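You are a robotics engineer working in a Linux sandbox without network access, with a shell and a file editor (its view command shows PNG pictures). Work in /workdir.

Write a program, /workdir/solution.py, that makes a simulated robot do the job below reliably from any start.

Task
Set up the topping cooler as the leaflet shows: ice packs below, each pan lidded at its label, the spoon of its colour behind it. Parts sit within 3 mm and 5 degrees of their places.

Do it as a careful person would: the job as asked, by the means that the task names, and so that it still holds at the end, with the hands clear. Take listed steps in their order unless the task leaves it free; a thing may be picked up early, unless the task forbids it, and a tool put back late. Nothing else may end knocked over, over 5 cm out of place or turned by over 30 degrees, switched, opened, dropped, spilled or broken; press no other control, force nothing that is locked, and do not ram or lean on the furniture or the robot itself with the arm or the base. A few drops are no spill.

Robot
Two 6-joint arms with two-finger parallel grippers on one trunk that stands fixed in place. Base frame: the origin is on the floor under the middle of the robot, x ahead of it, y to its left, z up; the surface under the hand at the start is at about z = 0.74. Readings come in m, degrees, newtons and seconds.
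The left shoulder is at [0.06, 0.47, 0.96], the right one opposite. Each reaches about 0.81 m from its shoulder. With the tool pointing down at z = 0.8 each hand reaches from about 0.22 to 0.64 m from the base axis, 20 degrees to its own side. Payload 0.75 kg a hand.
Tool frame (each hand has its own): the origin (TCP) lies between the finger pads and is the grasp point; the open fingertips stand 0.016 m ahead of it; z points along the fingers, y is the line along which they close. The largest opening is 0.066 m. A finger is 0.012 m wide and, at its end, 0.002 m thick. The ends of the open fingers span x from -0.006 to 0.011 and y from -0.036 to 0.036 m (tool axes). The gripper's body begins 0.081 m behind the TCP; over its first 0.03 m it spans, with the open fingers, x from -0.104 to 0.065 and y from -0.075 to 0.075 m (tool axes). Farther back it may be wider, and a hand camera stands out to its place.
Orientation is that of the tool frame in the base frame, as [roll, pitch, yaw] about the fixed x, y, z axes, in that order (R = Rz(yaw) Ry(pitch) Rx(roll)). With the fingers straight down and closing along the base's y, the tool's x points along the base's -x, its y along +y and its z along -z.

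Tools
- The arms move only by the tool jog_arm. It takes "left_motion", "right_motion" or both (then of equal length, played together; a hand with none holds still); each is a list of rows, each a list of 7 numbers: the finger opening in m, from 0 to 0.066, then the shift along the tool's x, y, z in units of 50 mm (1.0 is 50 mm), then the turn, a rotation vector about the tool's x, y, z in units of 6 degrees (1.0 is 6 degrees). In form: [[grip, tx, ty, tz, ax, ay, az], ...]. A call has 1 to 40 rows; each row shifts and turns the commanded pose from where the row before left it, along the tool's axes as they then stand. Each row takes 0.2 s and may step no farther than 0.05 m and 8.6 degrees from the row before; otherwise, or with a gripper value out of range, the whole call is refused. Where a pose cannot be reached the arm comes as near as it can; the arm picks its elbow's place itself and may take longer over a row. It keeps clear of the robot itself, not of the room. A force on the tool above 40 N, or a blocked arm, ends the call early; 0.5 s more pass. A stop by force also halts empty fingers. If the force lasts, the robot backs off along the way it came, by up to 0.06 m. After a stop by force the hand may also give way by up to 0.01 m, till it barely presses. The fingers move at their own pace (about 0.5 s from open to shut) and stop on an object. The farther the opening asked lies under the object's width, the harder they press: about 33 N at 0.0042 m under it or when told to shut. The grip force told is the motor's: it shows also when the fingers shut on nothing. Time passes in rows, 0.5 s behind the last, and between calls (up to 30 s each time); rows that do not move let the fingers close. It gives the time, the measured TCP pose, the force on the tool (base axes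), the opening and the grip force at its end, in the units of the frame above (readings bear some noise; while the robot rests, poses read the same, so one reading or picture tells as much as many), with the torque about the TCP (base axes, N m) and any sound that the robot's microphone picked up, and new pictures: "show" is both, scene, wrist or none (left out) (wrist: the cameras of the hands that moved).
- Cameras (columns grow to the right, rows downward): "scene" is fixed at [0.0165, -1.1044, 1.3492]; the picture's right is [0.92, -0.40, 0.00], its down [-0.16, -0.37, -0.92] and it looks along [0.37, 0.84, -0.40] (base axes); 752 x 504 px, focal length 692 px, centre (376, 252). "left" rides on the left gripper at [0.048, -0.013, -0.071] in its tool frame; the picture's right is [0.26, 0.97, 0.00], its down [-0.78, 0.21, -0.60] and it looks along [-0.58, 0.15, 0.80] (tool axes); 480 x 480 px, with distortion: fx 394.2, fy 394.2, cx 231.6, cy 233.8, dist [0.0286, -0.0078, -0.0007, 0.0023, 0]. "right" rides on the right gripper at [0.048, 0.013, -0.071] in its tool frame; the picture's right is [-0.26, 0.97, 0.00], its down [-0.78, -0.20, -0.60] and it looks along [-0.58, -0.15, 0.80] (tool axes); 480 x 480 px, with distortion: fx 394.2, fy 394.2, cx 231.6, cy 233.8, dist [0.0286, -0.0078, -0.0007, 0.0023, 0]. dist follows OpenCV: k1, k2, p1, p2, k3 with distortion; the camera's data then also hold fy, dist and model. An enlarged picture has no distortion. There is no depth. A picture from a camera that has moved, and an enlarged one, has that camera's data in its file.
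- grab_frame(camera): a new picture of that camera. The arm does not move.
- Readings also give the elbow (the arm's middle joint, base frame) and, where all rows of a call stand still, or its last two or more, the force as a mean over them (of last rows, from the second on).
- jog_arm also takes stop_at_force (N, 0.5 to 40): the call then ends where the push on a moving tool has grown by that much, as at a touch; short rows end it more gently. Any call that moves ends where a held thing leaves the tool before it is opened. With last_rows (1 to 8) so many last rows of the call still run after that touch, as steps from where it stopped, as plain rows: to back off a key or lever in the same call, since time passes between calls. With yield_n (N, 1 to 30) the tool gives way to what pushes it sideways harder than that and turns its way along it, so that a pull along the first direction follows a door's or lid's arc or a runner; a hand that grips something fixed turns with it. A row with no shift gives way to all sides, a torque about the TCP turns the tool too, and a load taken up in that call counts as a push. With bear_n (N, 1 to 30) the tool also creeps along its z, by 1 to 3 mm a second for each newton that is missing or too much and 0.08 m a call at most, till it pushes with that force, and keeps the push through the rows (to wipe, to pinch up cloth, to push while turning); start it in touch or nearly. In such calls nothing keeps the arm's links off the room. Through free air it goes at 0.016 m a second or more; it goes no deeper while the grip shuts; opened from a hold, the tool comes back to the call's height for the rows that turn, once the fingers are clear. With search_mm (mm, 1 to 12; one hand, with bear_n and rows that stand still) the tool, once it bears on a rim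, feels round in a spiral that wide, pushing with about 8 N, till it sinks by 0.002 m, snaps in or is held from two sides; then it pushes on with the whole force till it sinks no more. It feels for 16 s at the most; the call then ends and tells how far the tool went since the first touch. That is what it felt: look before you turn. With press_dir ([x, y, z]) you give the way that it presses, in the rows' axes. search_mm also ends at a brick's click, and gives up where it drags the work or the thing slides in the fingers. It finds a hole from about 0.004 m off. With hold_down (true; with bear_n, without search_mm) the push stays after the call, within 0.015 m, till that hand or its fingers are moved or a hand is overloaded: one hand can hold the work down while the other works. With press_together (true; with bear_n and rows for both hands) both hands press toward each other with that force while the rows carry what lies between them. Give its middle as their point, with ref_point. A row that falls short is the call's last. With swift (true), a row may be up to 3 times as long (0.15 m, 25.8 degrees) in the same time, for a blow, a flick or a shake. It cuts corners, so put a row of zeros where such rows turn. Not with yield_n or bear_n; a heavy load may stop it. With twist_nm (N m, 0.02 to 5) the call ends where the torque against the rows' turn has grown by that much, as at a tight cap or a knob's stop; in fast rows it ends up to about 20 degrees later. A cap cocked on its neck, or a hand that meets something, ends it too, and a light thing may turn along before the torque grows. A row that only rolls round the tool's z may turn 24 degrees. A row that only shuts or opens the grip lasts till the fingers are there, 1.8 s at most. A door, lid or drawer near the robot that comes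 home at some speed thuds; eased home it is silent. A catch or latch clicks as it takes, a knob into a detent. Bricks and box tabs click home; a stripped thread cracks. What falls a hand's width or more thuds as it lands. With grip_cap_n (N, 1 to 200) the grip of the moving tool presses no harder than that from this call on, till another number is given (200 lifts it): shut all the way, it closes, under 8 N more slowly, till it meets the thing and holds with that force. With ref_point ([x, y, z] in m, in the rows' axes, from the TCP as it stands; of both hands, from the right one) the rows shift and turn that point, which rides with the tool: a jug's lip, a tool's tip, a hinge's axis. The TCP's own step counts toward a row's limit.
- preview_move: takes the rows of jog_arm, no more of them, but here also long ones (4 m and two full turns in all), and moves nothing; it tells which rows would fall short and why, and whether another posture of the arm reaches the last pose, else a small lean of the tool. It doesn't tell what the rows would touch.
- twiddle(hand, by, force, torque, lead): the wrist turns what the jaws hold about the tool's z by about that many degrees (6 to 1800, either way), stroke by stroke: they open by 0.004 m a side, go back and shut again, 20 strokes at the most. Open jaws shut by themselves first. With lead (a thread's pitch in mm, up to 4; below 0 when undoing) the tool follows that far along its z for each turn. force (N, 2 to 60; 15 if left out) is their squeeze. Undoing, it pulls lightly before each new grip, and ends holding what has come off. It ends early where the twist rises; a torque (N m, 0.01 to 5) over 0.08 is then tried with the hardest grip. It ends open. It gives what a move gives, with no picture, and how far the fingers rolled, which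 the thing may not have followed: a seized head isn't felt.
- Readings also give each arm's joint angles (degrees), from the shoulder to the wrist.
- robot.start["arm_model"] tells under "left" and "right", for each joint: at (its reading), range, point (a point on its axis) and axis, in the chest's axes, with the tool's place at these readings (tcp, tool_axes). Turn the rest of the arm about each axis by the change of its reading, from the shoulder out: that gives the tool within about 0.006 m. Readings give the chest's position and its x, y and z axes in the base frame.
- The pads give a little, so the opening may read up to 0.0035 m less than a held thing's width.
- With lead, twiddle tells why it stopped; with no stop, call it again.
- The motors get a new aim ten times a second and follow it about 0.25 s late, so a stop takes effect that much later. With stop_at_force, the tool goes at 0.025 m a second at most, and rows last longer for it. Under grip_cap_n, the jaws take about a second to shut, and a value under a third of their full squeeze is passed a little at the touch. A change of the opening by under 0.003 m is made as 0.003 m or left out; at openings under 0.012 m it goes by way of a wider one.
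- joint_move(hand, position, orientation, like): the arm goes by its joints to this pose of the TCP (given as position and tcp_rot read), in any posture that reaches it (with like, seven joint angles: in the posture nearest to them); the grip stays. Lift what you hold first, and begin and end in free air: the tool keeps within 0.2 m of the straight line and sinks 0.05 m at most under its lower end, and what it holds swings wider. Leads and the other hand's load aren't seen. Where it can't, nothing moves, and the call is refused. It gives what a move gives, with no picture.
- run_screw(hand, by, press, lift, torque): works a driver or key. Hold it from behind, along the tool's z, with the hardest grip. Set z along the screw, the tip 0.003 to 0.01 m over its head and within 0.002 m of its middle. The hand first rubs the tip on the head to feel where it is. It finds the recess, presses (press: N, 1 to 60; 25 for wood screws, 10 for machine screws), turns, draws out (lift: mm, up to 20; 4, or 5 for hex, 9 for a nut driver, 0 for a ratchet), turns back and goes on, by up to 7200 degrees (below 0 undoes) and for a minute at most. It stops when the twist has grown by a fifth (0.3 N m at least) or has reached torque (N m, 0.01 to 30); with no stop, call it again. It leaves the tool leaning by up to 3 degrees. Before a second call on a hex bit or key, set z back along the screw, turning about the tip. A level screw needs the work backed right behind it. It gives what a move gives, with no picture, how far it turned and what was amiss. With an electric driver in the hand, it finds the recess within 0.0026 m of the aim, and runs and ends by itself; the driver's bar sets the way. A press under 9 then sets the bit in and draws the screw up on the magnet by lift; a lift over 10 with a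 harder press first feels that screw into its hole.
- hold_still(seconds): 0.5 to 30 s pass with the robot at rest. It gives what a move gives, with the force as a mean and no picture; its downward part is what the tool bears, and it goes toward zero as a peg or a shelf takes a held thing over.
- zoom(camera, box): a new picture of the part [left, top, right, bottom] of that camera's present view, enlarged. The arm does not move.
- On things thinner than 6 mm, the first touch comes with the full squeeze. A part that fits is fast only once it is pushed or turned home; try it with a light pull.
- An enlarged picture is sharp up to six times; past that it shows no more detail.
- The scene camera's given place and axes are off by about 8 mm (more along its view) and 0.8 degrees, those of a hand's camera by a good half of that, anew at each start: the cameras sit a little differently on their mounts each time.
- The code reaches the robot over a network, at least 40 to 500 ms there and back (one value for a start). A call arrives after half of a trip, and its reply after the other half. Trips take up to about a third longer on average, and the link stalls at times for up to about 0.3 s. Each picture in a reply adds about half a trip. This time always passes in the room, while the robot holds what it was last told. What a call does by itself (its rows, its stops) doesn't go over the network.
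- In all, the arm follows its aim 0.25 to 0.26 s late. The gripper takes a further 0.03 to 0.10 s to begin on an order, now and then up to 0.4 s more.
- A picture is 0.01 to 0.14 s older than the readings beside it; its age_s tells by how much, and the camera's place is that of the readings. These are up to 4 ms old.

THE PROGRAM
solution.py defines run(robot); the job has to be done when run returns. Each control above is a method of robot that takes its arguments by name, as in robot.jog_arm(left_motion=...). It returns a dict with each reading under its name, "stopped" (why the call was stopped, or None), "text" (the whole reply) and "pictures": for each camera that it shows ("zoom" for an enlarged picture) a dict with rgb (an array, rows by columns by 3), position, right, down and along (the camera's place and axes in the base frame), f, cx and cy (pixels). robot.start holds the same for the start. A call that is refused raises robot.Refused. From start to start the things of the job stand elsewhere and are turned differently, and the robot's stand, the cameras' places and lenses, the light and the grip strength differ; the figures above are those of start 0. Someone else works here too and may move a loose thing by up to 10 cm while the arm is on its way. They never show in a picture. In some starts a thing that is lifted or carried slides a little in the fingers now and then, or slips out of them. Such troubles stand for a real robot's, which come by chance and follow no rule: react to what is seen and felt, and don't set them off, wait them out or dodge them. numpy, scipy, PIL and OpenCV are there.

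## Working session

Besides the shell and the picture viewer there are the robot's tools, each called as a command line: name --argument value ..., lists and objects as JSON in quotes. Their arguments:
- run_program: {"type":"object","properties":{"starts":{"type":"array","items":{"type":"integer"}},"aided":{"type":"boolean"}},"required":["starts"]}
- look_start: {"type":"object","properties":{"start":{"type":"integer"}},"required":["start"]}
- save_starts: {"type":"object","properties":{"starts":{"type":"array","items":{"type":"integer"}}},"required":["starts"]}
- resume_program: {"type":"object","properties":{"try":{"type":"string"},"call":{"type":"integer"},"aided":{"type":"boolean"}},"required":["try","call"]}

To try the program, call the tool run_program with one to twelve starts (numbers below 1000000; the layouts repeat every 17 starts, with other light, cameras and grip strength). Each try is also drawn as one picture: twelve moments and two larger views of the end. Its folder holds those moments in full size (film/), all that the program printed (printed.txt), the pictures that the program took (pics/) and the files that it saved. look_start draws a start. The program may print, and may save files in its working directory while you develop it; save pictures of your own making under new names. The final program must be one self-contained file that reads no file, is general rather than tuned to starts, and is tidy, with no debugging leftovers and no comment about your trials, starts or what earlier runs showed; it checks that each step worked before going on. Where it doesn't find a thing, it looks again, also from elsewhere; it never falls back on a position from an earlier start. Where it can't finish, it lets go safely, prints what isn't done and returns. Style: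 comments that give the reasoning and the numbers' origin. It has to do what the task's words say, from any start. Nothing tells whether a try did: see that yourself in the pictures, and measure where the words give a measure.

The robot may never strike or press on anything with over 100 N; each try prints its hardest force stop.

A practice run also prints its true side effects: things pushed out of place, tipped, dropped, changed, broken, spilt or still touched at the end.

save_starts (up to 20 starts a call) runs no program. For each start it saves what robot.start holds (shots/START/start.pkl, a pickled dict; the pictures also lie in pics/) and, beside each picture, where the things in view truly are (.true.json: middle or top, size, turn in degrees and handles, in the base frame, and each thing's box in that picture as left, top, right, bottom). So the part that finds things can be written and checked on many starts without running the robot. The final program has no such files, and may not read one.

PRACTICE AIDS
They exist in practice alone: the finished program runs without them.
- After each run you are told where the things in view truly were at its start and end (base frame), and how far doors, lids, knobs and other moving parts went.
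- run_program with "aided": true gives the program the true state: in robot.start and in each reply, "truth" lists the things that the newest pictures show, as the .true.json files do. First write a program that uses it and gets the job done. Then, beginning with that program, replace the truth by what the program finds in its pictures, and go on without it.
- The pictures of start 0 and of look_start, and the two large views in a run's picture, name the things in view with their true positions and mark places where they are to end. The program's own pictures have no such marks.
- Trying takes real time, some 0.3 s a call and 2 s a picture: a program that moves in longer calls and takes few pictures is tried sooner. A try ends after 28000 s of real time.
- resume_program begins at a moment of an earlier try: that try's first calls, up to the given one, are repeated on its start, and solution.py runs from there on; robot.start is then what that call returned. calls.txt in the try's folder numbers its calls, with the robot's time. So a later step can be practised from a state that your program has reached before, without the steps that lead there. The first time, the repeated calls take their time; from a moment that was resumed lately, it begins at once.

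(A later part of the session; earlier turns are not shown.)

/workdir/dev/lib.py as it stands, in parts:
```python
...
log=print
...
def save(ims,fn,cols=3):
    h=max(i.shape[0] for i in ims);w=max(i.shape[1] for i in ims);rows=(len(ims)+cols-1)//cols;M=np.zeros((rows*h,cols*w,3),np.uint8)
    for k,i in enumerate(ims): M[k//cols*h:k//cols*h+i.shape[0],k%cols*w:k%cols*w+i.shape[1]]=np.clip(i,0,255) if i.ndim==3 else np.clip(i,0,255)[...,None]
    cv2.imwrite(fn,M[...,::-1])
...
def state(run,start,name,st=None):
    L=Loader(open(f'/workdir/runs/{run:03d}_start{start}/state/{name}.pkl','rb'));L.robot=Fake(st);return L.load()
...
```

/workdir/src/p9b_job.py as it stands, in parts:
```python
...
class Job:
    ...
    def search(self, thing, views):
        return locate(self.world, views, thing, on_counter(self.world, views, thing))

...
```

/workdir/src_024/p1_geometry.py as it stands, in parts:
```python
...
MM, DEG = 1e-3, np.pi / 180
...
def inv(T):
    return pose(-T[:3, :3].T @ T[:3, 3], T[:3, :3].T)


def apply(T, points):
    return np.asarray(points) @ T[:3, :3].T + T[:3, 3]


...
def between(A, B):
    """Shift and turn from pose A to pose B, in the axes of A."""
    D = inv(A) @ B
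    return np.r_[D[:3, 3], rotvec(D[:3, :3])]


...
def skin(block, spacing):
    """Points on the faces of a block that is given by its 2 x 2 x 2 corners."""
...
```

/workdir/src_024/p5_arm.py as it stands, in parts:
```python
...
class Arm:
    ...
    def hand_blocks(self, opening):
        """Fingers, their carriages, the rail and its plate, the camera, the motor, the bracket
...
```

```bash
cd /workdir && cat src/p7_search.py
```

```text
# ---------------------------------------------------------------------------- finding things

COLOURS = ('red', 'blue', 'brown')
LYING = pose((-65 * MM, 0, 5 * MM), rot_y(np.pi / 2))       # a spoon on its back, from its spot on the counter
# For each kind: its colour class (None: its own colour) and the mean height of what has that colour, mm.
LOOKS = {'cooler': ('dark', 36), 'leaflet': ('pale', 3), 'frame': ('pale', 10), 'stand': ('pale', 30),
         'lid': ('pale', 9), 'ice pack': ('cyan', 12), 'pan': (None, 48), 'spoon': (None, 6)}
CELL = 3 * MM
MAP = np.stack(np.meshgrid(np.arange(0.19, 0.96, CELL), np.arange(-0.66, 0.66, CELL), [TABLE]), -1)[:, :, 0]


def colour_classes(world, view):
    """Masks of the picture's colours.  They are taken relative to the counter's beige, which
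    cancels exposure and colour cast; white and grey things are then 0.15 to 0.4 less warm."""
    if view.classes is None:
        spots = apply(inv(world.camera(view.camera, view.readings)), MAP[::3, ::3].reshape(-1, 3))
        seen = np.log(view.colours(view.project(spots)[None])[0] + 8)[view.inside(spots)]
        warm, red = seen[:, 0] - seen[:, 2], seen[:, 0] - seen[:, 1]
        beige = seen[(warm > 0.13) & (warm < 0.55) & (red < 0.75 * warm) & (seen.mean(1) > np.log(85))]
        if len(beige) > 60:
            world.counter_colour[view.camera] = np.median(beige, 0)
        r, g, b = np.moveaxis(np.log(np.maximum(view.image, 0) + 8) - world.counter_colour[view.camera], 2, 0)
        light, warm, red = (r + g + b) / 3, r - b, r - g
        grey = (warm < -0.13) & (warm > -0.43)
        cyan = (warm < -0.43) & (red < 0.5 * warm) & (light > -0.7)
        view.classes = {'bare': (np.abs(warm) < 0.11) & (np.abs(red) < 0.05) & (light > -0.7),
                        'pale': grey & (light > -0.5), 'dark': grey & (light < -0.25), 'cyan': cyan,
                        'blue': (warm < -0.43) & ~cyan, 'red': red > 0.45,
                        'brown': (red > 0.06) & (red < 0.45) & (light < -0.25)}
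    return view.classes


def colour_at(world, views, points, thing=None):
    """For each colour class, its share among the sightings of these points; None if there are few."""
    votes = []
    for view in views:
        p = apply(inv(world.camera(view.camera, view.readings)), points)
        p = p[view.inside(p)]
        u, v = view.project(p[world.visibility(view, thing)(p)]).round().astype(int).T
        votes.append([mask[v, u] for mask in colour_classes(world, view).values()])
    votes = np.concatenate(votes, 1)
    return dict(zip(views[0].classes, votes.mean(1))) if votes.shape[1] > len(points) / 4 else None


def colour_of(thing):
    return LOOKS[thing.kind][0] or thing.colour


def coloured_points(thing):
    """Points on what has the thing's colour, which for a pan is only its collar."""
    return thing.shape.skin[thing.shape.skin[:, 2] > 37 * MM] if thing.kind == 'pan' else thing.shape.skin


def outlines(world, view, things):
    """A picture that is 1 where these things are, else 0."""
    back, mask = inv(world.camera(view.camera, view.readings)), np.zeros(view.size[::-1], np.float32)
    for thing in things:
        for box in thing.shape.boxes:
            points = apply(back @ thing.pose(view.readings), corners(*box)).reshape(8, 3)
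            if points[:, 2].min() > 0.01:
                cv2.fillConvexPoly(mask, cv2.convexHull(view.project(points).round().astype(np.int32)), 1)
    return mask


def colour_map(world, views, thing):
    """A plan of the counter: 1 where the thing's colour shows, -1 where another does, 0 where
    the robot or a known thing is in the way."""
    total, count = np.zeros((2, *MAP.shape[:2]), np.float32)
    for view in views:
        back = inv(world.camera(view.camera, view.readings))
        free = (world.robot_depth(view) > 8) * (1 - outlines(world, view, [t for t in world.things if t is not thing]))
        points = apply(back, MAP + UP * LOOKS[thing.kind][1] * MM)
        pixel = view.project(points)
        # A view counts by how steeply it looks down, which is how true its plan is.
        weight = view.inside(points) * view.colours(pixel, free) * (unit(points) @ back[:3, 2]) ** 4
        total += weight * view.colours(pixel, colour_classes(world, view)[colour_of(thing)] * np.float32(2) - 1)
        count += weight
    return total / np.maximum(count, 0.02)


def candidates(world, views, thing, count):
    """The poses on the counter at which the thing's footprint fits its colour best."""
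    plan = colour_map(world, views, thing)
    rest = LYING if thing.kind == 'spoon' else np.eye(4)
    boxes = thing.shape.boxes
    if thing.kind == 'leaflet':     # only its foot lies in the counter's plane
        boxes = [np.array([boxes[0, 0], boxes[0, 1] * (-0.7, 1, 1)])]
    # The cooler and the leaflet face the robot; the parts but the spoons look the same from both ends.
    span = {'cooler': 40, 'leaflet': 40, 'spoon': 180}.get(thing.kind, 90)
    yaws, half = np.arange(-span, span, 5) * DEG, int(thing.shape.size / 2 / CELL) + 7
    scores = []
    for yaw in yaws:
        inner = np.zeros((2 * half + 1, 2 * half + 1), np.float32)
        for box in boxes:
            outline = apply(pose(rotation=rot_z(yaw)) @ rest, corners(*box)).reshape(8, 3)[:, :2] / CELL + half
            cv2.fillConvexPoly(inner, cv2.convexHull((outline * 8).round().astype(np.int32)), 1, shift=3)
        ring = cv2.dilate(inner, cv2.getStructuringElement(cv2.MORPH_ELLIPSE, (11, 11))) - inner
        scores.append(cv2.filter2D(plan, -1, inner / inner.sum() - 0.7 * ring / ring.sum(),
                                   borderType=cv2.BORDER_CONSTANT))
    best, turn = np.max(scores, 0), np.argmax(scores, 0)
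    found = []
    least = max(0.6, 0.7 * best.max())      # a perfect match gives 1.7, a plain area of the colour 0.3
    while len(found) < count and best.max() > least:
        cell = np.unravel_index(best.argmax(), best.shape)
        found.append(on_table(*MAP[cell][:2], yaws[turn[cell]]) @ rest)
        best[np.linalg.norm(MAP - MAP[cell], axis=2) < 0.045] = 0
    return found


def standing(mm, degrees):
    """The doubt about a thing that rests on the counter, whose height and level are known well."""
    return sigmas(np.array([mm, mm, 1.2]), np.array([0.2, 0.2, degrees]))


def trespasses(world, thing):
    """Does the thing, as now estimated, lie deep inside another?  Then the fit has slid onto that one."""
    middle = apply(thing.pose(), thing.shape.boxes.mean(1))
    hollow = {'lid': world.all('pan'), 'spoon': world.all('cooler') + world.all('stand')}.get(thing.kind, [])
    return any((box_distance(apply(back, middle), shape.boxes) < -1.5 * MM).mean() > 0.3
               for shape, back in world.obstacles([thing, *hollow]))


def locate(world, views, thing, guesses):
    """Try (pose, doubt) guesses for a thing against the pictures' edges, and keep the best one; of
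    nearly equal ones, the first.  False, with nothing changed, if none is borne out.
    """
    before, best, outcome = world.belief.snapshot(), SUPPORT[thing.kind] + 0.05, None
    for T, doubt in guesses:
        thing.estimate.value = T
        # Doubts are given in level axes, also for a spoon that lies.
        world.belief.forget(thing.estimate, doubt, pose(thing.shape.middle * (thing.kind == 'spoon'), T[:3, :3].T))
        fits = [(world.fit(view, thing), view) for view in views]
        fits = sorted([f for f in fits if f[0]], key=lambda f: -f[0].support * f[0].count)
        if fits:
            world.take_in(fits[0][1], thing, fits[0][0])
            # The other views are now judged strictly, against what the first one has found.
            again = [fits[0][0]] + [world.fit(view, thing, learn=True) for _, view in fits[1:4]]
            counts, supports = np.array([(f.count, f.support) for f in again if f]).T
            score = counts @ supports / (counts.sum() + 5)
            if score > best and not trespasses(world, thing):
                best, outcome = score + 0.02, world.belief.snapshot()
        world.belief.restore(before)
    world.belief.restore(outcome or before)
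    return outcome is not None


def on_counter(world, views, thing):
    """Guesses for a thing that rests anywhere on the counter; a spoon may lie on either face."""
    doubt = standing(15, 4) if thing.kind in ('cooler', 'leaflet') else standing(6, 5)
    faces = (np.eye(4), HALF_TURN) if thing.kind == 'spoon' else (np.eye(4),)
    return [(T @ face, doubt) for T in candidates(world, views, thing, 4) for face in faces]


def colour_space(world, views, thing, origin, size):
    """A grid of cells in the room: 1 where all views show the thing's colour, and down to -1 as
    they show others.  Where a known thing of that colour would explain it, it counts 0.3."""
    cells = (np.indices(size).reshape(3, -1).T * CELL + origin).astype(np.float32).reshape(-1, size[2], 3)
    alike = [t for t in world.things if t is not thing and colour_of(t) == colour_of(thing)]
    votes, backs = [], [inv(world.camera(view.camera, view.readings)).astype(np.float32) for view in views]
    for view, back in zip(views, backs):
        image = np.where(colour_classes(world, view)[colour_of(thing)], 1 - 0.7 * outlines(world, view, alike), -2)
        points = apply(back, cells)
        votes.append(view.colours(view.project(points), image.astype(np.float32)) * view.inside(points))
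    votes = np.array(votes)
    likely = (votes > 0.2).sum(0) > 1
    votes = votes[:, likely]
    for vote, view, back in zip(votes, views, backs):
        visible, points = world.visibility(view, thing), apply(back, cells[likely])
        vote *= np.concatenate([visible(part) for part in np.array_split(points, len(points) // 20000 + 1)])
    space = np.full(likely.shape, -1, np.float32)
    space[likely] = np.maximum(votes.sum(0) / np.maximum((votes != 0).sum(0), 2), -1)
    return space.reshape(size)


def tumbled(world, views, thing, near):
    """Guesses for a part that has fallen within 0.24 m of a point, and may lie aslant on other things.

    A crowd of random poses climbs toward the one that is best filled with the part's colour.
    """
    origin, size = np.r_[near[:2] - 0.24, TABLE - 2 * CELL], np.array([160, 160, 56])
    space, rng = colour_space(world, views, thing, origin, size), np.random.default_rng(0)
    marks = coloured_points(thing)
    middle = marks.mean(0)
    marks = rng.permutation(marks - middle)[:120] * 0.95
    seeds = np.argwhere(gaussian_filter(space, 1) > -0.1)
    if not len(seeds):
        return []
    count, spoon = 6000, thing.kind == 'spoon'
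    places = origin + rng.choice(seeds, count) * CELL
    turns = (Rotation.from_rotvec(rng.uniform(-np.pi, np.pi, (count, 1)) * UP)
             * Rotation.from_rotvec(rng.normal(size=(count, 3)) * (1, 1, 0) * 15 * DEG)
             * Rotation.from_matrix(LYING[:3, :3] if spoon else np.eye(3))).as_matrix()
    for blur in (4, 2.5, 1.5, 1, 0.7):
        field = gaussian_filter(np.maximum(space, -0.3 if blur > 2 else -1), blur)

        def score(places, turns):
            points = places[:, None] + marks @ turns.transpose(0, 2, 1)
            return map_coordinates(field, ((points - origin) / CELL).T, order=1, cval=-1).mean(0)

        scores = score(places, turns)
        for _ in range(int(30 / blur)):
            stride = rng.uniform(0, blur * CELL, (len(places), 1))
            moved = places + rng.normal(size=places.shape) * stride
            turned = turns @ Rotation.from_rotvec(rng.normal(size=places.shape) * stride / thing.shape.reach).as_matrix()
            trial = score(moved, turned)
            better = trial > scores
            places[better], turns[better], scores[better] = moved[better], turned[better], trial[better]
        best = np.argsort(-scores)[:len(places) * 2 // 5]
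        places, turns = places[best], turns[best]
    found = []
    for place, R in zip(places, turns):
        T = pose(place - R @ middle, R)
        if (spoon or R[2, 2] > 0.3) and all(mismatch(thing.shape, T, other) > 5 * MM for other in found):
            found.append(T)
    faces = (np.eye(4), HALF_TURN) if spoon else (np.eye(4),)
    return [(T @ face, sigmas(3, 6)) for T in found[:4] for face in faces]


def mismatch(shape, A, B):
    """How far a shape's corners at pose A lie from its corners at pose B, whichever way round."""
    return cKDTree(apply(A, shape.corners)).query(apply(B, shape.corners))[0].max()


# ---------------------------------------------------------------------------- looking round

# Places (m), headings and tilts (degrees) of the left hand that together show its half of the counter.
SURVEY = ((0.30, 0.38, 1.08, -5, -8), (0.47, 0.34, 1.03, -10, -8), (0.36, 0.16, 1.02, -25, -10),
          (0.28, 0.18, 1.05, 5, -14))


def look_round(world, arm, shift=0.0):
    """Pictures of an arm's half of the counter; shift moves all viewpoints outward."""
    poses = [pose((x - shift / 2, (y + shift) * arm.side, z), lean((heading + 200 * shift) * arm.side * DEG, tilt * DEG))
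             for x, y, z, heading, tilt in SURVEY]
    return world.look_from(arm, [arm.reach(T, 1) for T in poses])


def look_down(world, arm, cooler, front=0.0):
    """A picture of the cooler from straight above, or from that far in front.  Opposite edges then
    show alike, so that the drawings' errors cancel.  It is in a list, which may be empty."""
    options, C = [], cooler.pose()
    for heading, tilt in itertools.product(range(0, 360, 10), range(-50, 21, 10)):
        T = world.aim(arm, apply(C, UP * RIM * MM), heading * DEG, tilt * DEG, 0.28)
        q, camera = arm.reach(T, 1), inv(C) @ T @ arm.mount.value
        if q is not None:
            crosswise = abs(camera[0, 1])       # lengthwise it fits between the fingers
            options.append((np.linalg.norm(camera[:2, 3] + (front, 0)) / 0.015 + 4 * crosswise + strain(arm, q), q))
    for _, q in sorted(options, key=lambda o: o[0])[:6]:
        views = world.look_from(arm, [q])
        if views:
            return views
    return []


def calibrate_mount(world, arm, views):
    """Find the camera's true place on the hand from the fingers' outlines.  In the mean of several
    pictures the room blurs away, also where it is as dark as the fingers.  False if they do not show."""
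    views = [view for view in views if view.camera == arm.name]
    if not views:
        return False
    mean = copy.copy(views[0])
    mean.image = np.mean([view.image for view in views], 0)
    relation = (lambda: inv(arm.mount.value)), [arm.mount]
    fit = fit_edges(draw_fingers(mean.readings[arm.name].opening), mean, *world.belief.expect(*relation),
                    lambda points: np.ones(len(points), bool))
    if fit is None or fit.support < 0.5:
        return False
    world.belief.fuse(*relation, fit.pose, fit.information)
    return True


def look_at_cooler(world, arm, cooler, count=6):
    """Pictures of the cooler from postures as unlike as can be, so that each joint's offset shows."""
    obstacles, neighbour = world.obstacles(), world.keep_off(world.other(arm))
    options = []
    for heading, tilt, distance in itertools.product(range(0, 360, 15), range(-60, 61, 10), (0.27, 0.34)):
        T = world.aim(arm, cooler.pose()[:3, 3] + UP * 0.05, heading * DEG, tilt * DEG, distance)
        q = arm.reach(T, 1)
        if (q is not None and (T @ arm.mount.value)[2, 2] < -0.5 and abs(q[3]) < 120 * DEG
                and abs(q[5]) < 150 * DEG and world.room(arm, q, obstacles, neighbour) > 0.02):
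            options.append(q)
    chosen = [arm.true_joints()]
    for _ in range(min(count, len(options))):
        chosen.append(max(options, key=lambda q: np.linalg.norm((q - chosen) * (2, 2, 2, 1, 1.5, 0.7), axis=1).min()))
    return world.look_from(arm, sorted(chosen[1:], key=lambda q: q[5]))


def calibrate_arms(world, cooler, views, ignorant):
    """Find the joints' offsets from all pictures of the cooler; False if they do not agree.

    A first fit, made with degrees of doubt, may settle on the wrong one of two close edges.  So
    there are three rounds, each from the last one's result with less doubt, the best fits first.
    """
    unknowns = [cooler.estimate] + [arm.offset for arm in world.arms.values()]
    doubts = [standing(15, 3), Arm.OFFSET, Arm.OFFSET]
    for share in (1, 0.4, 0.2):
        values = [unknown.value for unknown in unknowns]
        world.belief.restore(ignorant)
        for unknown, value, doubt in zip(unknowns, values, doubts):
            unknown.value = value
            world.belief.forget(unknown, np.maximum(doubt * share, np.minimum(doubt, standing(2, 0.5))))
        cooler.estimate.value = on_table(*values[0][:2, 3], yaw_of(values[0]))
        for view in views:
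            view.depth = None
        fits = [(world.fit(view, cooler), view) for view in views]
        supports = []
        for _, view in sorted([f for f in fits if f[0] and f[0].count > 100], key=lambda f: -f[0].support):
            for arm in world.arms.values():
                arm.unsettle(0)
            fit = world.fit(view, cooler, learn=True)
            supports.append(fit.support if fit else 0)
    for arm in world.arms.values():
        arm.unsettle(0)
    return len(supports) >= 6 and np.median(supports) > SUPPORT['cooler'] + 0.08
```

```bash
cd /workdir && cat src/p8_plan.py; cat dev/hooks.py dev/e8.py dev/e11.py dev/bad.sh dev/sum.sh
```

```text
# ---------------------------------------------------------------------------- planning

# tool: its pose in the thing's frame; width: of what it grips; opening: to come and go with.
Grip = namedtuple('Grip', 'tool width opening cost')
# A way to have the fingers on a thing that is at a pose.
Stance = namedtuple('Stance', 'cost arm grip thing joints')
# A part's way in one hand: to its seat (final), or to a spot on the counter.
Leg = namedtuple('Leg', 'cost take give final')
TIPS = np.array([2.25, 0, 16]) * MM     # the point between the fingertips, in tool axes
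SLACK = 8 * MM                          # how much the fingers open to let go
LOOK, NEAR = 0.055, 0.024               # heights over a grip for the first and the last look
TOPPLING = pose((-65 * MM, 0, 0), rot_y(17 * DEG))      # a spoon with its weight 20 mm behind its tip


def make_grips(x, y, z, heading, width, opening, cost=0.0, steepest=60, deeper=0):
    """Grips with the fingertips' lowest corner at (x, y, z) mm, in all tilts and from both ends."""
    grips = []
    for turn, tilt in itertools.product((0, 180), range(-steepest, steepest + 1, 10)):
        R = lean((heading + turn) * DEG, tilt * DEG)
        tip = np.array([x, y, z + 5 * abs(np.sin(tilt * DEG))]) + deeper * R[:, 2]      # the tips are 10 mm wide
        grips.append(Grip(pose(tip * MM - R @ TIPS, R), width * MM, opening * MM, cost))
    return grips


def askew(grip):
    """(tool pose, cost) turned or rolled about the fingertips.  A last resort, as the part then has
    to square up with the closing pads."""
    tip, level = apply(grip.tool, TIPS), np.cross(grip.tool[:3, 1], UP)
    for roll, yaw in itertools.product((0, 8, -8), (0, 12, -12, 24, -24)):
        turn = pose(tip + UP * abs(roll) * DEG * grip.opening / 2, rot_z(yaw * DEG) @ rot(level * roll * DEG))
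        yield turn @ pose(-tip) @ grip.tool, abs(roll) / 3 + abs(yaw) / 6


# Grips cost more the farther they are from a part's middle, as it may then turn in the fingers.
GRIPS = {
    # By the front wall or a side wall, with the tips 3 mm over the ledge inside it.
    'cooler': [g for y in range(-90, 91, 30) for g in make_grips(WELL - 72, y, LEDGE + 3, 90, 9, 28)]
              + [g for x in (-40, 0, 40) for y in (-127, 127) for g in make_grips(WELL + x, y, LEDGE + 3, 0, 9, 28)],
    # The tips stay 3 mm over the cooler's ribs.
    'ice pack': [g for x in range(-36, 37, 12) for g in make_grips(x, 0, 9, 0, 54, 66, (x / 20) ** 2)],
    # By a cross bar; a rail serves only to fetch a frame that lies far away.
    'frame': [g for x in (-39.5, 39.5) for y in (-36, -24, -12, 0, 12, 24, 36)
              for g in make_grips(x, y, 3.5, 90, 28.2, 42, (y / 24) ** 2)]
             + [g for y in (-58.2, 58.2) for g in make_grips(0, y, 3.5, 0, 13.6, 30, 4)],
    # By the collar, with the tips 8 mm over the frame.
    'pan': [g for x in (-14, 0, 14) for g in make_grips(x, 0, 42, 0, 58, 66, (x / 14) ** 2)],
    # By the knob's sides or ends.
    'lid': [g for x in (-6, 0, 6) for g in make_grips(x, 0, 13.5, 0, 14, 34, (x / 12) ** 2)]
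           + make_grips(0, 0, 13.5, 90, 32, 50, 1.5),
    # By the handle's end, the tips ending just past its axis so that it can also be laid on the counter.
    # With the camera right over it, too little of it shows.
    'spoon': [g._replace(cost=g.cost + 4 * max(1 - abs(apply(g.tool, (0.048, 0, -0.071))[0]) / 0.04, 0))
              for z in (114, 102) for g in make_grips(0, 0, z, 0, 13.4, 36, (114 - z) / 12, 70, 1.5)],
}
# Heights of a part over its seat, mm: for a look, just over its guides, and for letting go.  The
# height is kept to 2 mm only, and a part that touches its seat can no longer be lined up.
ENTRY = {'ice pack': (66, 10, 2), 'frame': (34, 17, 2), 'pan': (52, 37, 2), 'lid': (26, 9, 3), 'spoon': (74, 60, 1.2)}


def releases(kind, seat):
    """(pose, cost) at which a part may be let go so that it ends on its seat, cheapest first.

    Far seats are out of reach unless the hand is higher, or leans farther toward the robot, than
    a square grip allows.  So an ice pack may be set down on one edge or corner, and a spoon may be
    turned a little in its slot and left to slide the last of the way.
    """
    found = [(seat, 0), (seat @ HALF_TURN, 0)]
    if kind == 'spoon':
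        found = [(shifted(seat @ pose(rotation=rot_z(yaw * DEG) @ rot_y(2 * DEG)), UP * high * MM), high / 2 + abs(yaw))
                 for high in (0, 5, 10) for yaw in (0, 3, -3, 6, -6)]
    if kind == 'ice pack':
        found = []
        for roll, pitch in itertools.product((0, 4, -4, 8, -8), (0, 5, -5, 10, -10, 15, -15)):
            corner = pose(np.array([np.sign(pitch) * 48.5, -np.sign(roll) * 23, 4]) * MM)   # inside its rounding
            T = seat @ corner @ pose(rotation=rot((roll * DEG, 0, 0)) @ rot_y(pitch * DEG)) @ inv(corner)
            found += [(T @ turn, abs(roll) / 2 + abs(pitch) / 3) for turn in (np.eye(4), HALF_TURN)]
    return sorted(found, key=lambda f: f[1])


def strain(arm, q):
    """What speaks against a posture: a stretched arm is limp, a straight wrist unsteady, a joint
    near its end leaves no room to correct, and a camera that looks level sees little."""
    read = (q - arm.offset.value) / DEG
    spare = np.minimum(read - arm.LOW / DEG, arm.HIGH / DEG - read)
    T = arm.fk(q)
    return (max(55 - read[2], 0) ** 2 / 250 + max(30 - abs(read[4]), 0) ** 2 / 200
            + (np.maximum(12 - spare[3:], 0) ** 2).sum() / 100 + 3 * (1 + T[2, 2])
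            + 2 * (1 + (T @ arm.mount.value)[2, 2]) + 0.5 * (q[4] < 0))


class Planner:
    """Chooses hand, grip and, if no one grip serves for taking and placing, a spot in between.

    setbacks are (posture, cost) of earlier tries with this part, which are not repeated lightly.
    """

    def __init__(self, world, thing, setbacks):
        self.world, self.thing, self.setbacks = world, thing, setbacks
        self.obstacles = world.obstacles([thing])
        self.rest = LYING if thing.kind == 'spoon' else np.eye(4)
        # How it may be let go on a spot, and the cost.  No grip serves for both faces of a spoon
        # that lies, so one that is held from behind is stood on its tip and left to fall on its back.
        self.drops = [(self.rest, 0)] + [(TOPPLING, 10)] * (thing.kind == 'spoon')
        self.grips = [(arm, grip) for arm in world.arms.values() for grip in GRIPS[thing.kind]]

    def stances(self, T, grips, rise, extra=0.0, ways=lambda grip: [(grip.tool, 0)]):
        """The reachable stances at a pose of the thing, cheapest first; clearance is not yet checked."""
        found = []
        for arm, grip in grips:
            for tool, cost in ways(grip):
                tool = T @ tool
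                if tool[2, 2] > -0.3 or np.linalg.norm(arm.wrist(tool)) > 0.6:
                    continue
                for bend in (1, -1):
                    q = arm.reach(tool, bend)
                    above = None if q is None else arm.reach(shifted(tool, UP * rise), bend)
                    if above is not None and np.abs(above - q).max() < 60 * DEG:
                        shunned = sum(c for p, c in self.setbacks if np.abs(p - q).max() < 8 * DEG)
                        effort = (strain(arm, q) + strain(arm, above)) / 2
                        found.append(Stance(extra + cost + shunned + effort, arm, grip, T, q))
        return sorted(found, key=lambda s: s.cost + s.grip.cost)

    def cleared(self, stance, taking):
        """The stance with the cost of narrow gaps added, or None if the hand would touch something."""
        grip = stance.grip
        points, margin = stance.arm.body(stance.joints, grip.opening if taking else min(grip.width + SLACK, OPEN))
        gap = self.world.distances(points, self.obstacles, 0.015)
        if grip is stance.arm.grip:
            gap += 2 * MM       # the margins were for the errors of taking, which are known by now
        else:                   # the open fingers are close to the thing itself by design
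            gap = np.minimum(gap, self.world.distances(points, [(self.thing.shape, inv(stance.thing))]) + 1.5 * MM)
        gap -= margin
        tips, rest = gap[margin < 0.2 * MM].min(), gap[margin >= 0.2 * MM].min()
        if min(tips, rest) < 0.4 * MM:
            return None
        return stance._replace(cost=stance.cost + (max(2.5 * MM - tips, 0) + max(4 * MM - rest, 0)) / (2 * MM))

    def best(self, stances, taking, count=200):
        return list(itertools.islice(filter(None, (self.cleared(s, taking) for s in stances)), count))

    def takes(self, count=200):
        """The stances to begin with: for a held part the present one, with the grip as it truly is."""
        T = self.thing.pose()
        if self.thing.in_hand():
            arm = self.thing.holder
            arm.grip = arm.grip._replace(tool=inv(self.thing.estimate.value), cost=0)
            return [Stance(0, arm, arm.grip, T, arm.true_joints())]
        return (self.best(self.stances(T, self.grips, LOOK), True, count)
                or self.best(self.stances(T, self.grips, LOOK, ways=askew), True))

    def gives(self, targets, grips):
        """The stances at the (pose, cost) targets; dear targets count only if the cheap ones will not do."""
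        found = []
        for T, cost in targets:
            if cost < min([s.cost + s.grip.cost for s in found], default=np.inf):
                found += self.best(self.stances(T, grips, ENTRY[self.thing.kind][0] * MM, cost), False)
        return found

    def pair(self, takes, gives, final):
        """The cheapest leg with one hand and grip.  A pan must stay level on it, and no part
        should swing about as the wrist bends over."""
        legs = [Leg(a.cost + b.cost + a.grip.cost + np.abs(a.joints - b.joints).max() / 4
                    + 4 * (a.joints[4] * b.joints[4] < 0), a, b, final)
                for a in takes for b in gives if a.arm is b.arm and a.grip is b.grip]
        for leg in sorted(legs, key=lambda leg: leg.cost):
            if self.thing.kind != 'pan' or self.world.line(leg.take.arm, leg.take.joints, leg.give.joints):
                return leg
        return None

    def spots(self):
        """Free spots on the counter in front of the robot, with 20 mm all round."""
        for y, x in itertools.product((0, 0.06, -0.06, 0.12, -0.12, 0.2, -0.2, 0.3, -0.3, 0.4), (0.3, 0.35, 0.4, 0.46)):
            for yaw in range(0, 360, 30):
                spot = on_table(x, y, yaw * DEG)
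                points = apply(spot @ self.rest, self.thing.shape.skin)
                # The counter's near edge is at x = 0.15 to 0.2.
                if points[:, 0].min() > 0.23 and self.world.distances(points, self.obstacles, floor=False).min() > 0.02:
                    yield spot

    def at_spot(self, T, known, taking):
        """The best stances at a spot with the hands and grips of the known ones."""
        grips = list({(s.arm.name, id(s.grip)): (s.arm, s.grip) for s in known}.values())
        return self.best(self.stances(T, grips, LOOK), taking, 4)

    @staticmethod
    def varied(stances, rest):
        """The best few for each hand, of those whose grip also suits the thing at that rest on the counter."""
        def steep(s):
            return (rest @ s.grip.tool)[2, 2]

        ranked = sorted([s for s in stances if steep(s) < -0.3], key=lambda s: s.cost + s.grip.cost + 3 * steep(s))
        return [s for name in ('left', 'right') for s in [s for s in ranked if s.arm.name == name][:10]]

    def plan(self, targets, patience):
        """The next leg: to one of the targets or, if that saves more than 'patience', by way of a spot."""
        takes, gives = self.takes(), self.gives(targets, self.grips)
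        if not takes:
            raise Trouble(f'no hand can take the {self.thing.name}')
        if targets and not gives:
            raise Trouble(f'no hand gets to the place of the {self.thing.name}')
        own = self.gives(targets, [(takes[0].arm, takes[0].grip)]) if self.thing.in_hand() else gives
        best = self.pair(takes, own, True)
        bound = best.cost - patience if best else np.inf
        gives = self.varied(gives, self.rest)
        for drop, extra in self.drops:
            firsts = self.varied(takes, drop)
            first_least, second_least = (min([s.cost + s.grip.cost for s in group], default=50) for group in (firsts, gives))
            for spot in self.spots():
                if bound < first_least + extra + second_least + 2.5:    # no two legs can be much cheaper
                    break
                first = self.pair(firsts, self.at_spot(spot @ drop, firsts, False), False)
                if first and first.cost + extra + second_least < bound:
                    # If no second leg exists, a spot near the middle at least brings the part within reach.
                    second = self.pair(self.at_spot(spot @ self.rest, gives, True), gives, True)
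                    cost = first.cost + extra + (second.cost if second else 50 + 50 * abs(spot[1, 3]))
                    if cost < bound:
                        bound, best = cost, first
        if best is None:
            raise Trouble(f'there is no place to set down the {self.thing.name}')
        return best




# ======== development hooks (not part of the final program)
cv2.setNumThreads(1)
import pickle, time, sys, os, types, traceback
np.set_printoptions(precision=3, suppress=True, linewidth=170)
LOG = open('log.txt', 'w')
def say(*a):
    print(*a, file=LOG, flush=True)
log = say
_m = types.ModuleType('soln'); sys.modules['soln'] = _m
for _c in (Job, World, Arm, Thing, Belief, Unknown, Shape, View, Reading, Grip, Stance, Leg):
    _c.__module__ = 'soln'; setattr(_m, _c.__name__, _c)
class Loader(pickle.Unpickler):
    def find_class(s, module, name):
        return globals()[name] if name in ('Job','World','Arm','Thing','Belief','Unknown','Shape','View','Reading','Grip','Stance','Leg') else super().find_class(module, name)
    def persistent_load(s, key): return s.robot if key == 'robot' else SHAPES[key[6:]] if key.startswith('shape:') else [] if key == 'views' else (Trouble,) if key == 'faults' else {}
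class Saver(pickle.Pickler):
    def persistent_id(s, o):
        if isinstance(o, Recorder): return 'robot'
        if isinstance(o, Shape): return 'shape:' + [k for k, v in SHAPES.items() if v is o][0]
        if o is s.job.views: return 'views'
        if o is s.job.faults: return 'faults'
        if any(o is a.skins for a in s.job.world.arms.values()): return 'skins'
def save_state(job, name):
    os.makedirs('state', exist_ok=True)
    p = Saver(open(f'state/{name}.pkl', 'wb')); p.job = job; p.dump(job)
def _d(s):
    T = s.arm.fk(s.joints); return f"c={s.cost:.1f} tilt={np.arccos(-T[2,2])/DEG:.0f}{'F' if T[2,0]>0 else ''} q={(s.joints/DEG).round().astype(int)}"
_plan = Planner.plan
def plan(self, targets, patience):
    R = self.world.robot; t0 = time.time(); save_state(R.job, f'leg{R.n:04d}')
    leg = _plan(self, targets, patience); a, b = leg.take, leg.give
    say(f"{'leg' if self.thing.in_hand() else 'LEG'} call {R.n} t={R.last['time_s']:.0f} {self.thing.name} {a.arm.name} g={a.grip.cost:.1f} at {a.thing[:3,3]} {_d(a)} -> {'seat' if leg.final else 'spot'} {b.thing[:3,3]} {_d(b)} ({time.time()-t0:.0f}s)")
    return leg
Planner.plan = plan
_fits = []
_fit = World.fit
def fit(self, view, thing, learn=False):
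    f = _fit(self, view, thing, learn); _fits.append(f"{view.camera[0]}{f.count}:{f.support:.2f}" if f else view.camera[0] + '-'); return f
World.fit = fit
_measure = measure
def measure(world, views, thing, *doubts):
    old = thing.estimate.value; _fits.clear(); r = _measure(world, views, thing, *doubts)
    if r is not None: say('    see', thing.name, r, *_fits, (between(old, thing.estimate.value) / sigmas(1, 1)).round(1))
    return r
_locate = locate
def locate(world, views, thing, guesses):
    _fits.clear(); r = _locate(world, views, thing, guesses)
    say('  LOCATE', thing.name, r, thing.pose()[:3, 3], [T[:2, 3].round(2).tolist() for T, _ in guesses], *[f for f in _fits if f[1] != '-'][:24]); return r
_settle, _follow, _trace = World.settle, World.follow, []
def follow(self, arm, path):
    _follow(self, arm, path)
    if _trace: _trace.append(np.linalg.norm(arm.miss(_trace[0], arm.true_joints()), axis=1).max() / MM)
    elif len(path) > 6: say('      move', self.robot.n, arm.name, len(path), (path[-1] / DEG).round(), ((path[-1] - arm.true_joints()) / DEG).round(1))
def settle(self, arm, T, tolerance, tries=8):
    _trace[:] = [T, np.linalg.norm(arm.miss(T, arm.true_joints()), axis=1).max() / MM]
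    try: return _settle(self, arm, T, tolerance, tries)
    finally: say('      settle', self.robot.n, np.array(_trace[1:]).round(1), (arm.bias / DEG).round(1)); _trace.clear()
World.settle, World.follow = settle, follow
_inspect = inspect
def inspect(world, arm, cooler, latest=None):
    _inspect(world, arm, cooler, latest); job = world.robot.job
    for t in job.seats:
        if t.holder is cooler:
            d, a = job.offset(t)
            say('  OFF' if t is latest or latest is None else '  off', arm.name, t.name, (d / MM).round(1), round(a / DEG, 1), 'TRUE', true_error(job, t, job.seats[t]))
_find_again = Job.find_again
def find_again(self, thing):
    R = self.world.robot; say('FIND', R.n, thing.name, thing.pose()[:3, 3]); save_state(self, f'leg{R.n:04d}'); t0 = time.time()
    _find_again(self, thing)
    say('FOUND', R.n, thing.name, apply(thing.pose(), thing.shape.middle), round(yaw_of(thing.pose()) / DEG), thing.pose()[2, :3], thing.holder and thing.holder.name, R.seen.get(NAMES.get(thing.name, 'topping cooler')), f'{time.time() - t0:.0f}s')
Job.find_again = find_again
def draw(world, view):
    im = np.clip(view.image, 0, 255).astype(np.uint8)
    for t in world.things:
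        if t.kind == 'leaflet': continue
        M = inv(world.camera(view.camera, view.readings)) @ t.pose(view.readings)
        for u in edge_samples(t.shape, view, M, world.visibility(view, t), 5).pixel:
            cv2.circle(im, tuple(u.round().astype(int)), 0, (255, 0, 255) if t.in_hand() else (0, 255, 0), -1)
    return im
class Recorder:
    def __init__(s, robot):
        s.seen = {}; s.r = robot; s.start = robot.start; s.Refused = robot.Refused; s.n = 0; s.file = open('calls.pkl', 'wb'); pickle.dump(robot.start, s.file); s.truth = robot.start.get('truth'); s.last = robot.start; s.job = None; s.view = None
    def watch(s, truth):
        for name in {t['name'] for t in truth}:
            s.seen[name] = [(t['centre'], t['yaw'], t['tilt']) for t in truth if t['name'] == name]
    def flush(s):
        if s.view is not None and s.job.seats:
            os.makedirs('ov', exist_ok=True)
            cv2.imwrite(f'ov/{s.n:04d}.jpg', draw(s.job.world, s.view)[..., ::-1], [1, 95, cv2.IMWRITE_JPEG_SAMPLING_FACTOR, cv2.IMWRITE_JPEG_SAMPLING_FACTOR_444])
        s.view = None
    def __getattr__(s, name):
        f = getattr(s.r, name)
        def call(**kw):
            s.flush(); s.n += 1
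            try: reply = f(**kw)
            except s.Refused as e:
                say('REFUSED', s.n, name, e); pickle.dump((name, kw, None), s.file); raise
            keep = {k: v for k, v in reply.items() if k != 'text' or reply.get('stopped')}
            keep['pictures'] = {c: {**p, 'rgb': cv2.imencode('.png', p['rgb'])[1]} for c, p in (reply.get('pictures') or {}).items()}
            pickle.dump((name, kw, keep), s.file); s.file.flush()
            if reply.get('truth'): s.watch(reply['truth']); s.truth = reply['truth']
            if 'left_position' in reply: s.last = reply
            if reply.get('stopped'): say('STOPPED', s.n, reply['text'][:300])
            for line in reply['text'].split('\n'):
                if 'sound' in line.lower() or 'heard' in line.lower(): say('SOUND', s.n, line)
            return reply
        return call
    def save(s): s.flush(); s.file.close()
_picture = World.picture
def picture(self, *a, **k):
    view = _picture(self, *a, **k); R = self.robot
    if isinstance(R, Recorder) and R.job:
        R.view = view
        if R.job.seats: save_state(R.job, f'pic{R.n:04d}'); say('   picture', R.n, view.camera)
    return view
World.picture = picture
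_print = print
def print(*a, **k):
    if 'file' not in k: say('PRINT', *a)
    _print(*a, **k)
_job_init = Job.__init__
def job_init(self, robot):
    _job_init(self, robot); robot.job = self
Job.__init__ = job_init
plain_run = run
def run(robot):
    R = Recorder(robot); t0 = time.time()
    try: plain_run(R)
    except Exception: print(traceback.format_exc())
    finally: R.save(); say('END', R.n, R.last['time_s'], time.time() - t0)
def resumed(robot, folder, name, body):
    R = Recorder(robot); R.start = pickle.load(open(f'/workdir/runs/{folder}/calls.pkl', 'rb')); R.n = int(name[3:]); R.last = {'time_s': 0}
    L = Loader(open(f'/workdir/runs/{folder}/state/{name}.pkl', 'rb')); L.robot = R; R.job = L.load(); t0 = time.time()
    try: body(R, R.job, R.job.world)
    except Exception: print(traceback.format_exc())
    finally: R.save(); say('END', R.n, R.last['time_s'], time.time() - t0)
def truth_of(R, word):
    return [(t['centre'], t['yaw'], t['tilt']) for t in R.truth or [] if word in t['name']]
NAMES = {'ice pack': 'ice pack', 'frame': 'pan frame', 'red pan': 'strawberry pan', 'blue pan': 'blueberry pan', 'brown pan': 'chocolate chip pan', 'lid': 'topping lid', 'red spoon': 'red topping spoon', 'blue spoon': 'blue topping spoon', 'brown spoon': 'brown topping spoon'}
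_note_truth = Recorder.flush
def flush(s):
    for t in s.truth or []:
        if t['name'] == 'topping cooler': s.__dict__['cooler_truth'] = t
    _note_truth(s)
Recorder.flush = flush
def true_error(job, thing, seat):
    R = job.world.robot; c = R.__dict__.get('cooler_truth')
    if not c: return None
    C = on_table(*c['centre'][:2], (c['yaw'] + 90) * DEG); want = apply(C @ seat, thing.shape.middle)
    ts = [t for t in R.truth or [] if t['name'] == NAMES[thing.name]]
    if not ts: return None
    t = min(ts, key=lambda t: np.linalg.norm(t['centre'] - want))
    return (C[:3, :3].T @ (t['centre'] - want) / MM).round(1), round((t['yaw'] - c['yaw'] + 45) % 90 - 45, 1), t['tilt']
_drag = drag
def drag(world, thing, stance, shift):
    R = world.robot; say('LEG drag', R.n, thing.pose()[:3, 3], shift[:2, 3], round(yaw_of(shift) / DEG), stance.arm.name, _d(stance), R.__dict__.get('cooler_truth')); save_state(R.job, f'leg{R.n:04d}')
    _drag(world, thing, stance, shift); say('LEG dragged', R.n, thing.pose()[:3, 3], yaw_of(thing.pose()) / DEG, truth_of(R, 'cooler'))
def body(R, job, W):
    L, Rt = W.arms['left'], W.arms['right']; sp = L.load
    for yaw in (-90, -45, 0):
        P = pose((0.33, 0.0, 0.93), rot_z(yaw * DEG))
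        T = P @ inv(sp.estimate.value)
        q = next((q for q in (L.reach(T, 1), L.reach(T, -1)) if q is not None), None)
        say('spoon', yaw, q)
        if q is None: continue
        W.home(Rt); W.travel(L, q)
        W.picture('scene', apply(sp.pose(), (0, 0, 0.065)), 0.16)
        W.picture('left')
        for heading in (60, 90, 120):
            for tilt in (55, 50, 60):
                T = W.aim(Rt, apply(sp.pose(), (0, 0, 0.065)), (heading + 180) * DEG, -tilt * DEG, 0.2)
                q = next((q for q in (Rt.reach(T, 1), Rt.reach(T, -1)) if q is not None), None)
                if q is not None and W.try_travel(Rt, q):
                    W.picture('right'); W.picture('right', apply(sp.pose(), (0, 0, 0.065)), 0.15); W.picture('right', apply(sp.pose(), (0, 0, 0.03)), 0.075); say('view', yaw, heading, tilt); break
def run(robot): resumed(robot, '019_start0', 'pic0067', body)
#!/bin/bash
for d in /workdir/runs/$1_start${2:-*}; do echo "=== $d $(grep -c '^LEG' $d/log.txt) legs"; grep -E "FIND|FOUND|PRINT|STOPPED|SOUND|REFUSED|MOVED|END|Error" $d/log.txt | sed -E 's/array//; s/  +/ /g' | uniq -c | cut -c5-${3:-170} | head -${4:-14}; done
#!/bin/bash
for d in /workdir/runs/$1_start${2:-*}; do echo "=== $d"; grep -E "^LEG|OFF|FIND|FOUND|PRINT|STOPPED|SOUND|REFUSED|MOVED|END|Error" $d/log.txt | sed -E 's/ g=[0-9.]+//; s/ q=\[[^]]*\]//g; s/array//; s/  +/ /g; s/ call//; s/tilt=//g; s/ 0\.7[0-9]* *\]/]/g' | cut -c1-${3:-150}; done
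```

```bash
cd /workdir && cat dev/lib.py; ls dev; ls -t dev/*.py | head -5; cat $(ls -t dev/*.py | head -1); ls runs | tail -20
```

```text
"""offline helpers: loads src as one module"""
import glob,pickle,sys,json,time,os
exec(''.join(open(f).read() for f in sorted(glob.glob('/workdir/src/p[1-9]*.py'))))
np.set_printoptions(precision=3, suppress=True, linewidth=170)
log=print
class Fake:
    class Refused(Exception): pass
    def __init__(s,start): s.start=start
def shot(n): return pickle.load(open(f'/workdir/shots/{n}/start.pkl','rb'))
def calls(run,start=None):
    f=glob.glob(f'/workdir/runs/{run:03d}_*/calls.pkl')[0]
    st,cs=pickle.load(open(f,'rb'))
    for name,kw,r in cs:
        if r:
            for p in r['pictures'].values(): p['rgb']=cv2.imdecode(p['rgb'],-1)
    return st,cs
def save(ims,fn,cols=3):
    h=max(i.shape[0] for i in ims);w=max(i.shape[1] for i in ims);rows=(len(ims)+cols-1)//cols;M=np.zeros((rows*h,cols*w,3),np.uint8)
    for k,i in enumerate(ims): M[k//cols*h:k//cols*h+i.shape[0],k%cols*w:k%cols*w+i.shape[1]]=np.clip(i,0,255) if i.ndim==3 else np.clip(i,0,255)[...,None]
    cv2.imwrite(fn,M[...,::-1])
def overlay(view,items,scale=1,visible=None):
    im=cv2.resize(np.clip(view.image,0,255).astype(np.uint8),None,fx=scale,fy=scale,interpolation=cv2.INTER_CUBIC)
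    for it in items:
        S,M=it[:2];vis=it[2] if len(it)>2 else (lambda p:np.ones(len(p),bool));col=it[3] if len(it)>3 else (0,255,0)
        for u in edge_samples(S,view,M,vis,4).pixel: cv2.circle(im,tuple(((u+.5)*scale-.5).round().astype(int)),0 if scale<2 else 1,col,-1)
    return im
KIND={'ice pack':('ice pack',None,0),'pan frame':('frame',None,0),'strawberry pan':('pan','red',90),'blueberry pan':('pan','blue',90),'chocolate chip pan':('pan','brown',90),'topping lid':('lid',None,90),'red topping spoon':('spoon','red',90),'blue topping spoon':('spoon','blue',90),'brown topping spoon':('spoon','brown',90),'spoon drying stand':('stand',None,90),'topping cooler':('cooler',None,90)}
def truth_pose(t):
    kind,colour,dy=KIND.get(t['name'],('leaflet',None,90) if 'leaflet' in t['name'] else (None,None,0))
    if kind is None: return None
    R=rot_z((t['yaw']+dy)*DEG)
    if kind=='spoon':
        R=R@rot_y(t['tilt']*DEG); return kind,colour,pose(np.array(t['centre'])-R[:,2]*0.065,R)
    return kind,colour,pose([t['centre'][0],t['centre'][1],t['centre'][2]-t['size'][2]/2],R)
def layout(n):
    out=[]
    for f in glob.glob(f'/workdir/shots/{n}/pics/*.true.json'):
        for t in json.load(open(f))['things']:
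            p=truth_pose(t)
            if p and not any(p[0]==o[0] and np.linalg.norm(p[2][:3,3]-o[2][:3,3])<0.005 for o in out): out.append(p)
    if not any(o[0]=='cooler' for o in out): out.append(('cooler',None,on_table(.544,{9:.02,16:-.03}[n],0)))
    return out
def calls(run,start,decode=True):
    f=open(f'/workdir/runs/{run:03d}_start{start}/calls.pkl','rb');st=pickle.load(f);cs=[]
    if isinstance(st,tuple): st,cs=st
    while True:
        try: cs.append(pickle.load(f))
        except Exception: break
    for name,kw,r in cs:
        if r and decode:
            for p in r['pictures'].values(): p['rgb']=cv2.imdecode(p['rgb'],-1)
    return st,cs
def replay(run,start):
    st,cs=calls(run,start);W=World(Fake(st));views=[]
    for k,(name,kw,r) in enumerate(cs):
        if not r: continue
        if 'left_position' in r:
            for a in W.arms.values(): a.note(r)
        for c,p in r['pictures'].items():
            c=kw.get('camera',c)
            if c in W.arms: W.arms[c].note_picture(p)
            v=View(p,c,W.readings());v.truth=r.get('truth');v.call=k+1;views.append(v)
    return W,views
import copy
SUPPORT=globals().get('SUPPORT') or {k:0.25 for k in SHAPES}
def fingers(W,views):
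    for name,arm in W.arms.items():
        vs=[v for v in views if v.camera==name]
        m=copy.copy(vs[0]);m.image=np.mean([v.image for v in vs[:4]],0)
        S=draw_fingers(vs[0].readings[name].opening);model=lambda:inv(arm.mount.value)
        M,cov=W.belief.expect(model,[arm.mount])
        f=fit_edges(S,m,M,cov,lambda p:np.ones(len(p),bool))
        W.belief.fuse(model,[arm.mount],f.pose,f.information)
def calibrated(run,s,n=None):
    W,views=replay(run,s);fingers(W,views)
    T=[T for k,c,T in layout(s%17) if k=='cooler'][0]
    c=W.add('cooler',None,T,sigmas(np.array([20,20,1.2]),np.array([.15,.15,4])))
    for v in views[::-1]:
        for a in W.arms.values(): a.unsettle(0)
        f=W.fit(v,c)
        if f and f.support>.25 and f.count>100: W.belief.fuse(*W.relation(v,c),f.pose,f.information)
    for a in W.arms.values(): a.unsettle(0)
    W.fix=c.pose()@inv(T)
    return W,views
class Loader(pickle.Unpickler):
    def find_class(s, module, name):
        return globals()[name] if module=='soln' else super().find_class(module, name)
    def persistent_load(s, key): return s.robot if key == 'robot' else SHAPES[key[6:]] if key.startswith('shape:') else [] if key == 'views' else {}
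def state(run,start,name,st=None):
    L=Loader(open(f'/workdir/runs/{run:03d}_start{start}/state/{name}.pkl','rb'));L.robot=Fake(st);return L.load()
def commands(st,cs):
    """per jog call: (n, arm, command joints per row, joints after, reply)"""
    W=World(Fake(st));cmd={n:a.command.copy() for n,a in W.arms.items()};out=[]
    for k,(name,kw,r) in enumerate(cs):
        if not r: continue
        if 'left_position' in r:
            for a in W.arms.values(): a.note(r)
        if name=='joint_move': cmd[kw['hand']]=pose(kw['position'],Rotation.from_euler('xyz',kw['orientation'],degrees=True).as_matrix())
        if name=='jog_arm':
            for n,a in W.arms.items():
                if n+'_motion' in kw:
                    qs=[]
                    for row in kw[n+'_motion']:
                        cmd[n]=cmd[n]@pose(np.array(row[1:4])*.05,rot(np.array(row[4:])*6*DEG));qs.append(a.ik(cmd[n],np.sign(a.joints[4])))
                    out.append((k+1,n,qs,a.joints.copy(),r))
    return out
bad.sh
base.py
cal.pkl
e1.py
e10.py
e11.py
e2.py
e3.py
e4.py
e5.py
e6.py
e7.py
e8.py
e9.py
err5.pkl
hooks.py
lib.py
m0.png
m1.png
m12.png
m2.png
m3.png
models.py
mont.py
moves.py
o.pkl
o1.txt
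o2.txt
off.py
plot.py
sum.sh
t1.py
t10.py
t11.py
t12.py
t13.py
t14.py
t15.py
t16.py
t17.py
t18.py
t19.py
t2.py
t20.py
t21.py
t22.py
t23.py
t24.py
t25.py
t26.py
t27.py
t28.py
t29.py
t3.py
t30.py
t31.py
t32.py
t33.py
t34.py
t35.py
t36.py
t37.py
t38.py
t39.py
t4.py
t40.py
t41.py
t5.py
t6.py
t7.py
t8.py
t9.py
vis.py
dev/t41.py
dev/t40.py
dev/hooks.py
dev/t39.py
dev/t38.py
from lib import *
import re
ims=[]
for run,s in [(23,0),(23,1),(23,2),(23,4),(23,7),(24,3),(24,5),(24,6),(24,8),(24,9),(24,10)]:
    L=open(f'/workdir/runs/{run:03d}_start{s}/log.txt').read();m=re.search(r'leg call (\d+) t=\d+ (\w+ spoon) (\w+)',L);n=int(m[1])
    J=state(run,s,f'leg{n:04d}') if run==24 else None
    if run==23:
        class Job2: pass
        J=state(run,s,f'leg{n:04d}')
    a=J.world.arms[m[3]];d=between(a.given_mount,a.mount.value)[:3]*1e3
    im=cv2.imread(f'/workdir/runs/{run:03d}_start{s}/ov/{n:04d}.jpg')[...,::-1].copy();im=cv2.resize(im,(300,300));cv2.putText(im,f'{s} {d.round(0)}',(5,20),0,.6,(255,255,0),2);ims.append((d[2],im))
save([i for _,i in sorted(ims,key=lambda x:x[0])],'m0.png',4)
017_start5
018_start0
019_start0
020_start0
021_start0
022_start1
022_start2
022_start3
023_start0
023_start1
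023_start2
023_start3
023_start4
023_start7
024_start10
024_start3
024_start5
024_start6
024_start8
024_start9
```

```bash
cd /workdir/dev && cat > t42.py <<'E'
from lib import *
import re
ims=[]
for run,s in [(23,0),(23,1),(23,2),(24,3),(24,5),(24,6),(24,8),(24,10)]:
    L=open(f'/workdir/runs/{run:03d}_start{s}/log.txt').read();m=re.search(r'leg call (\d+) t=\d+ (\w+ spoon) (\w+)',L);n=int(m[1])
    J=state(run,s,f'leg{n:04d}');W=J.world;a=W.arms[m[3]];d=between(a.given_mount,a.mount.value)[:3]*1e3
    im=cv2.imread(f'/workdir/runs/{run:03d}_start{s}/ov/{n:04d}.jpg')[...,::-1].copy()
    back=inv(a.mount.value);f=394.2;c=np.array([231.6,233.8])
    for k,b in enumerate(a.hand_blocks(a.opening)[:8]):
        p=apply(back,skin(b,3*MM));p=p[p[:,2]>0.005]
        if len(p)<3: continue
        h=cv2.convexHull(np.clip(p[:,:2]/p[:,2:]*f+c,-9000,9000).astype(np.int32));cv2.polylines(im,[h],True,(255,255,0) if k>5 else (0,255,255),1)
    cv2.putText(im,f'{s} {d.round(0)} {a.name}',(5,20),0,.6,(255,255,0),2);ims.append(im)
save(ims,'m0.png',4)
E
python t42.py
```

```text
(no output)
```

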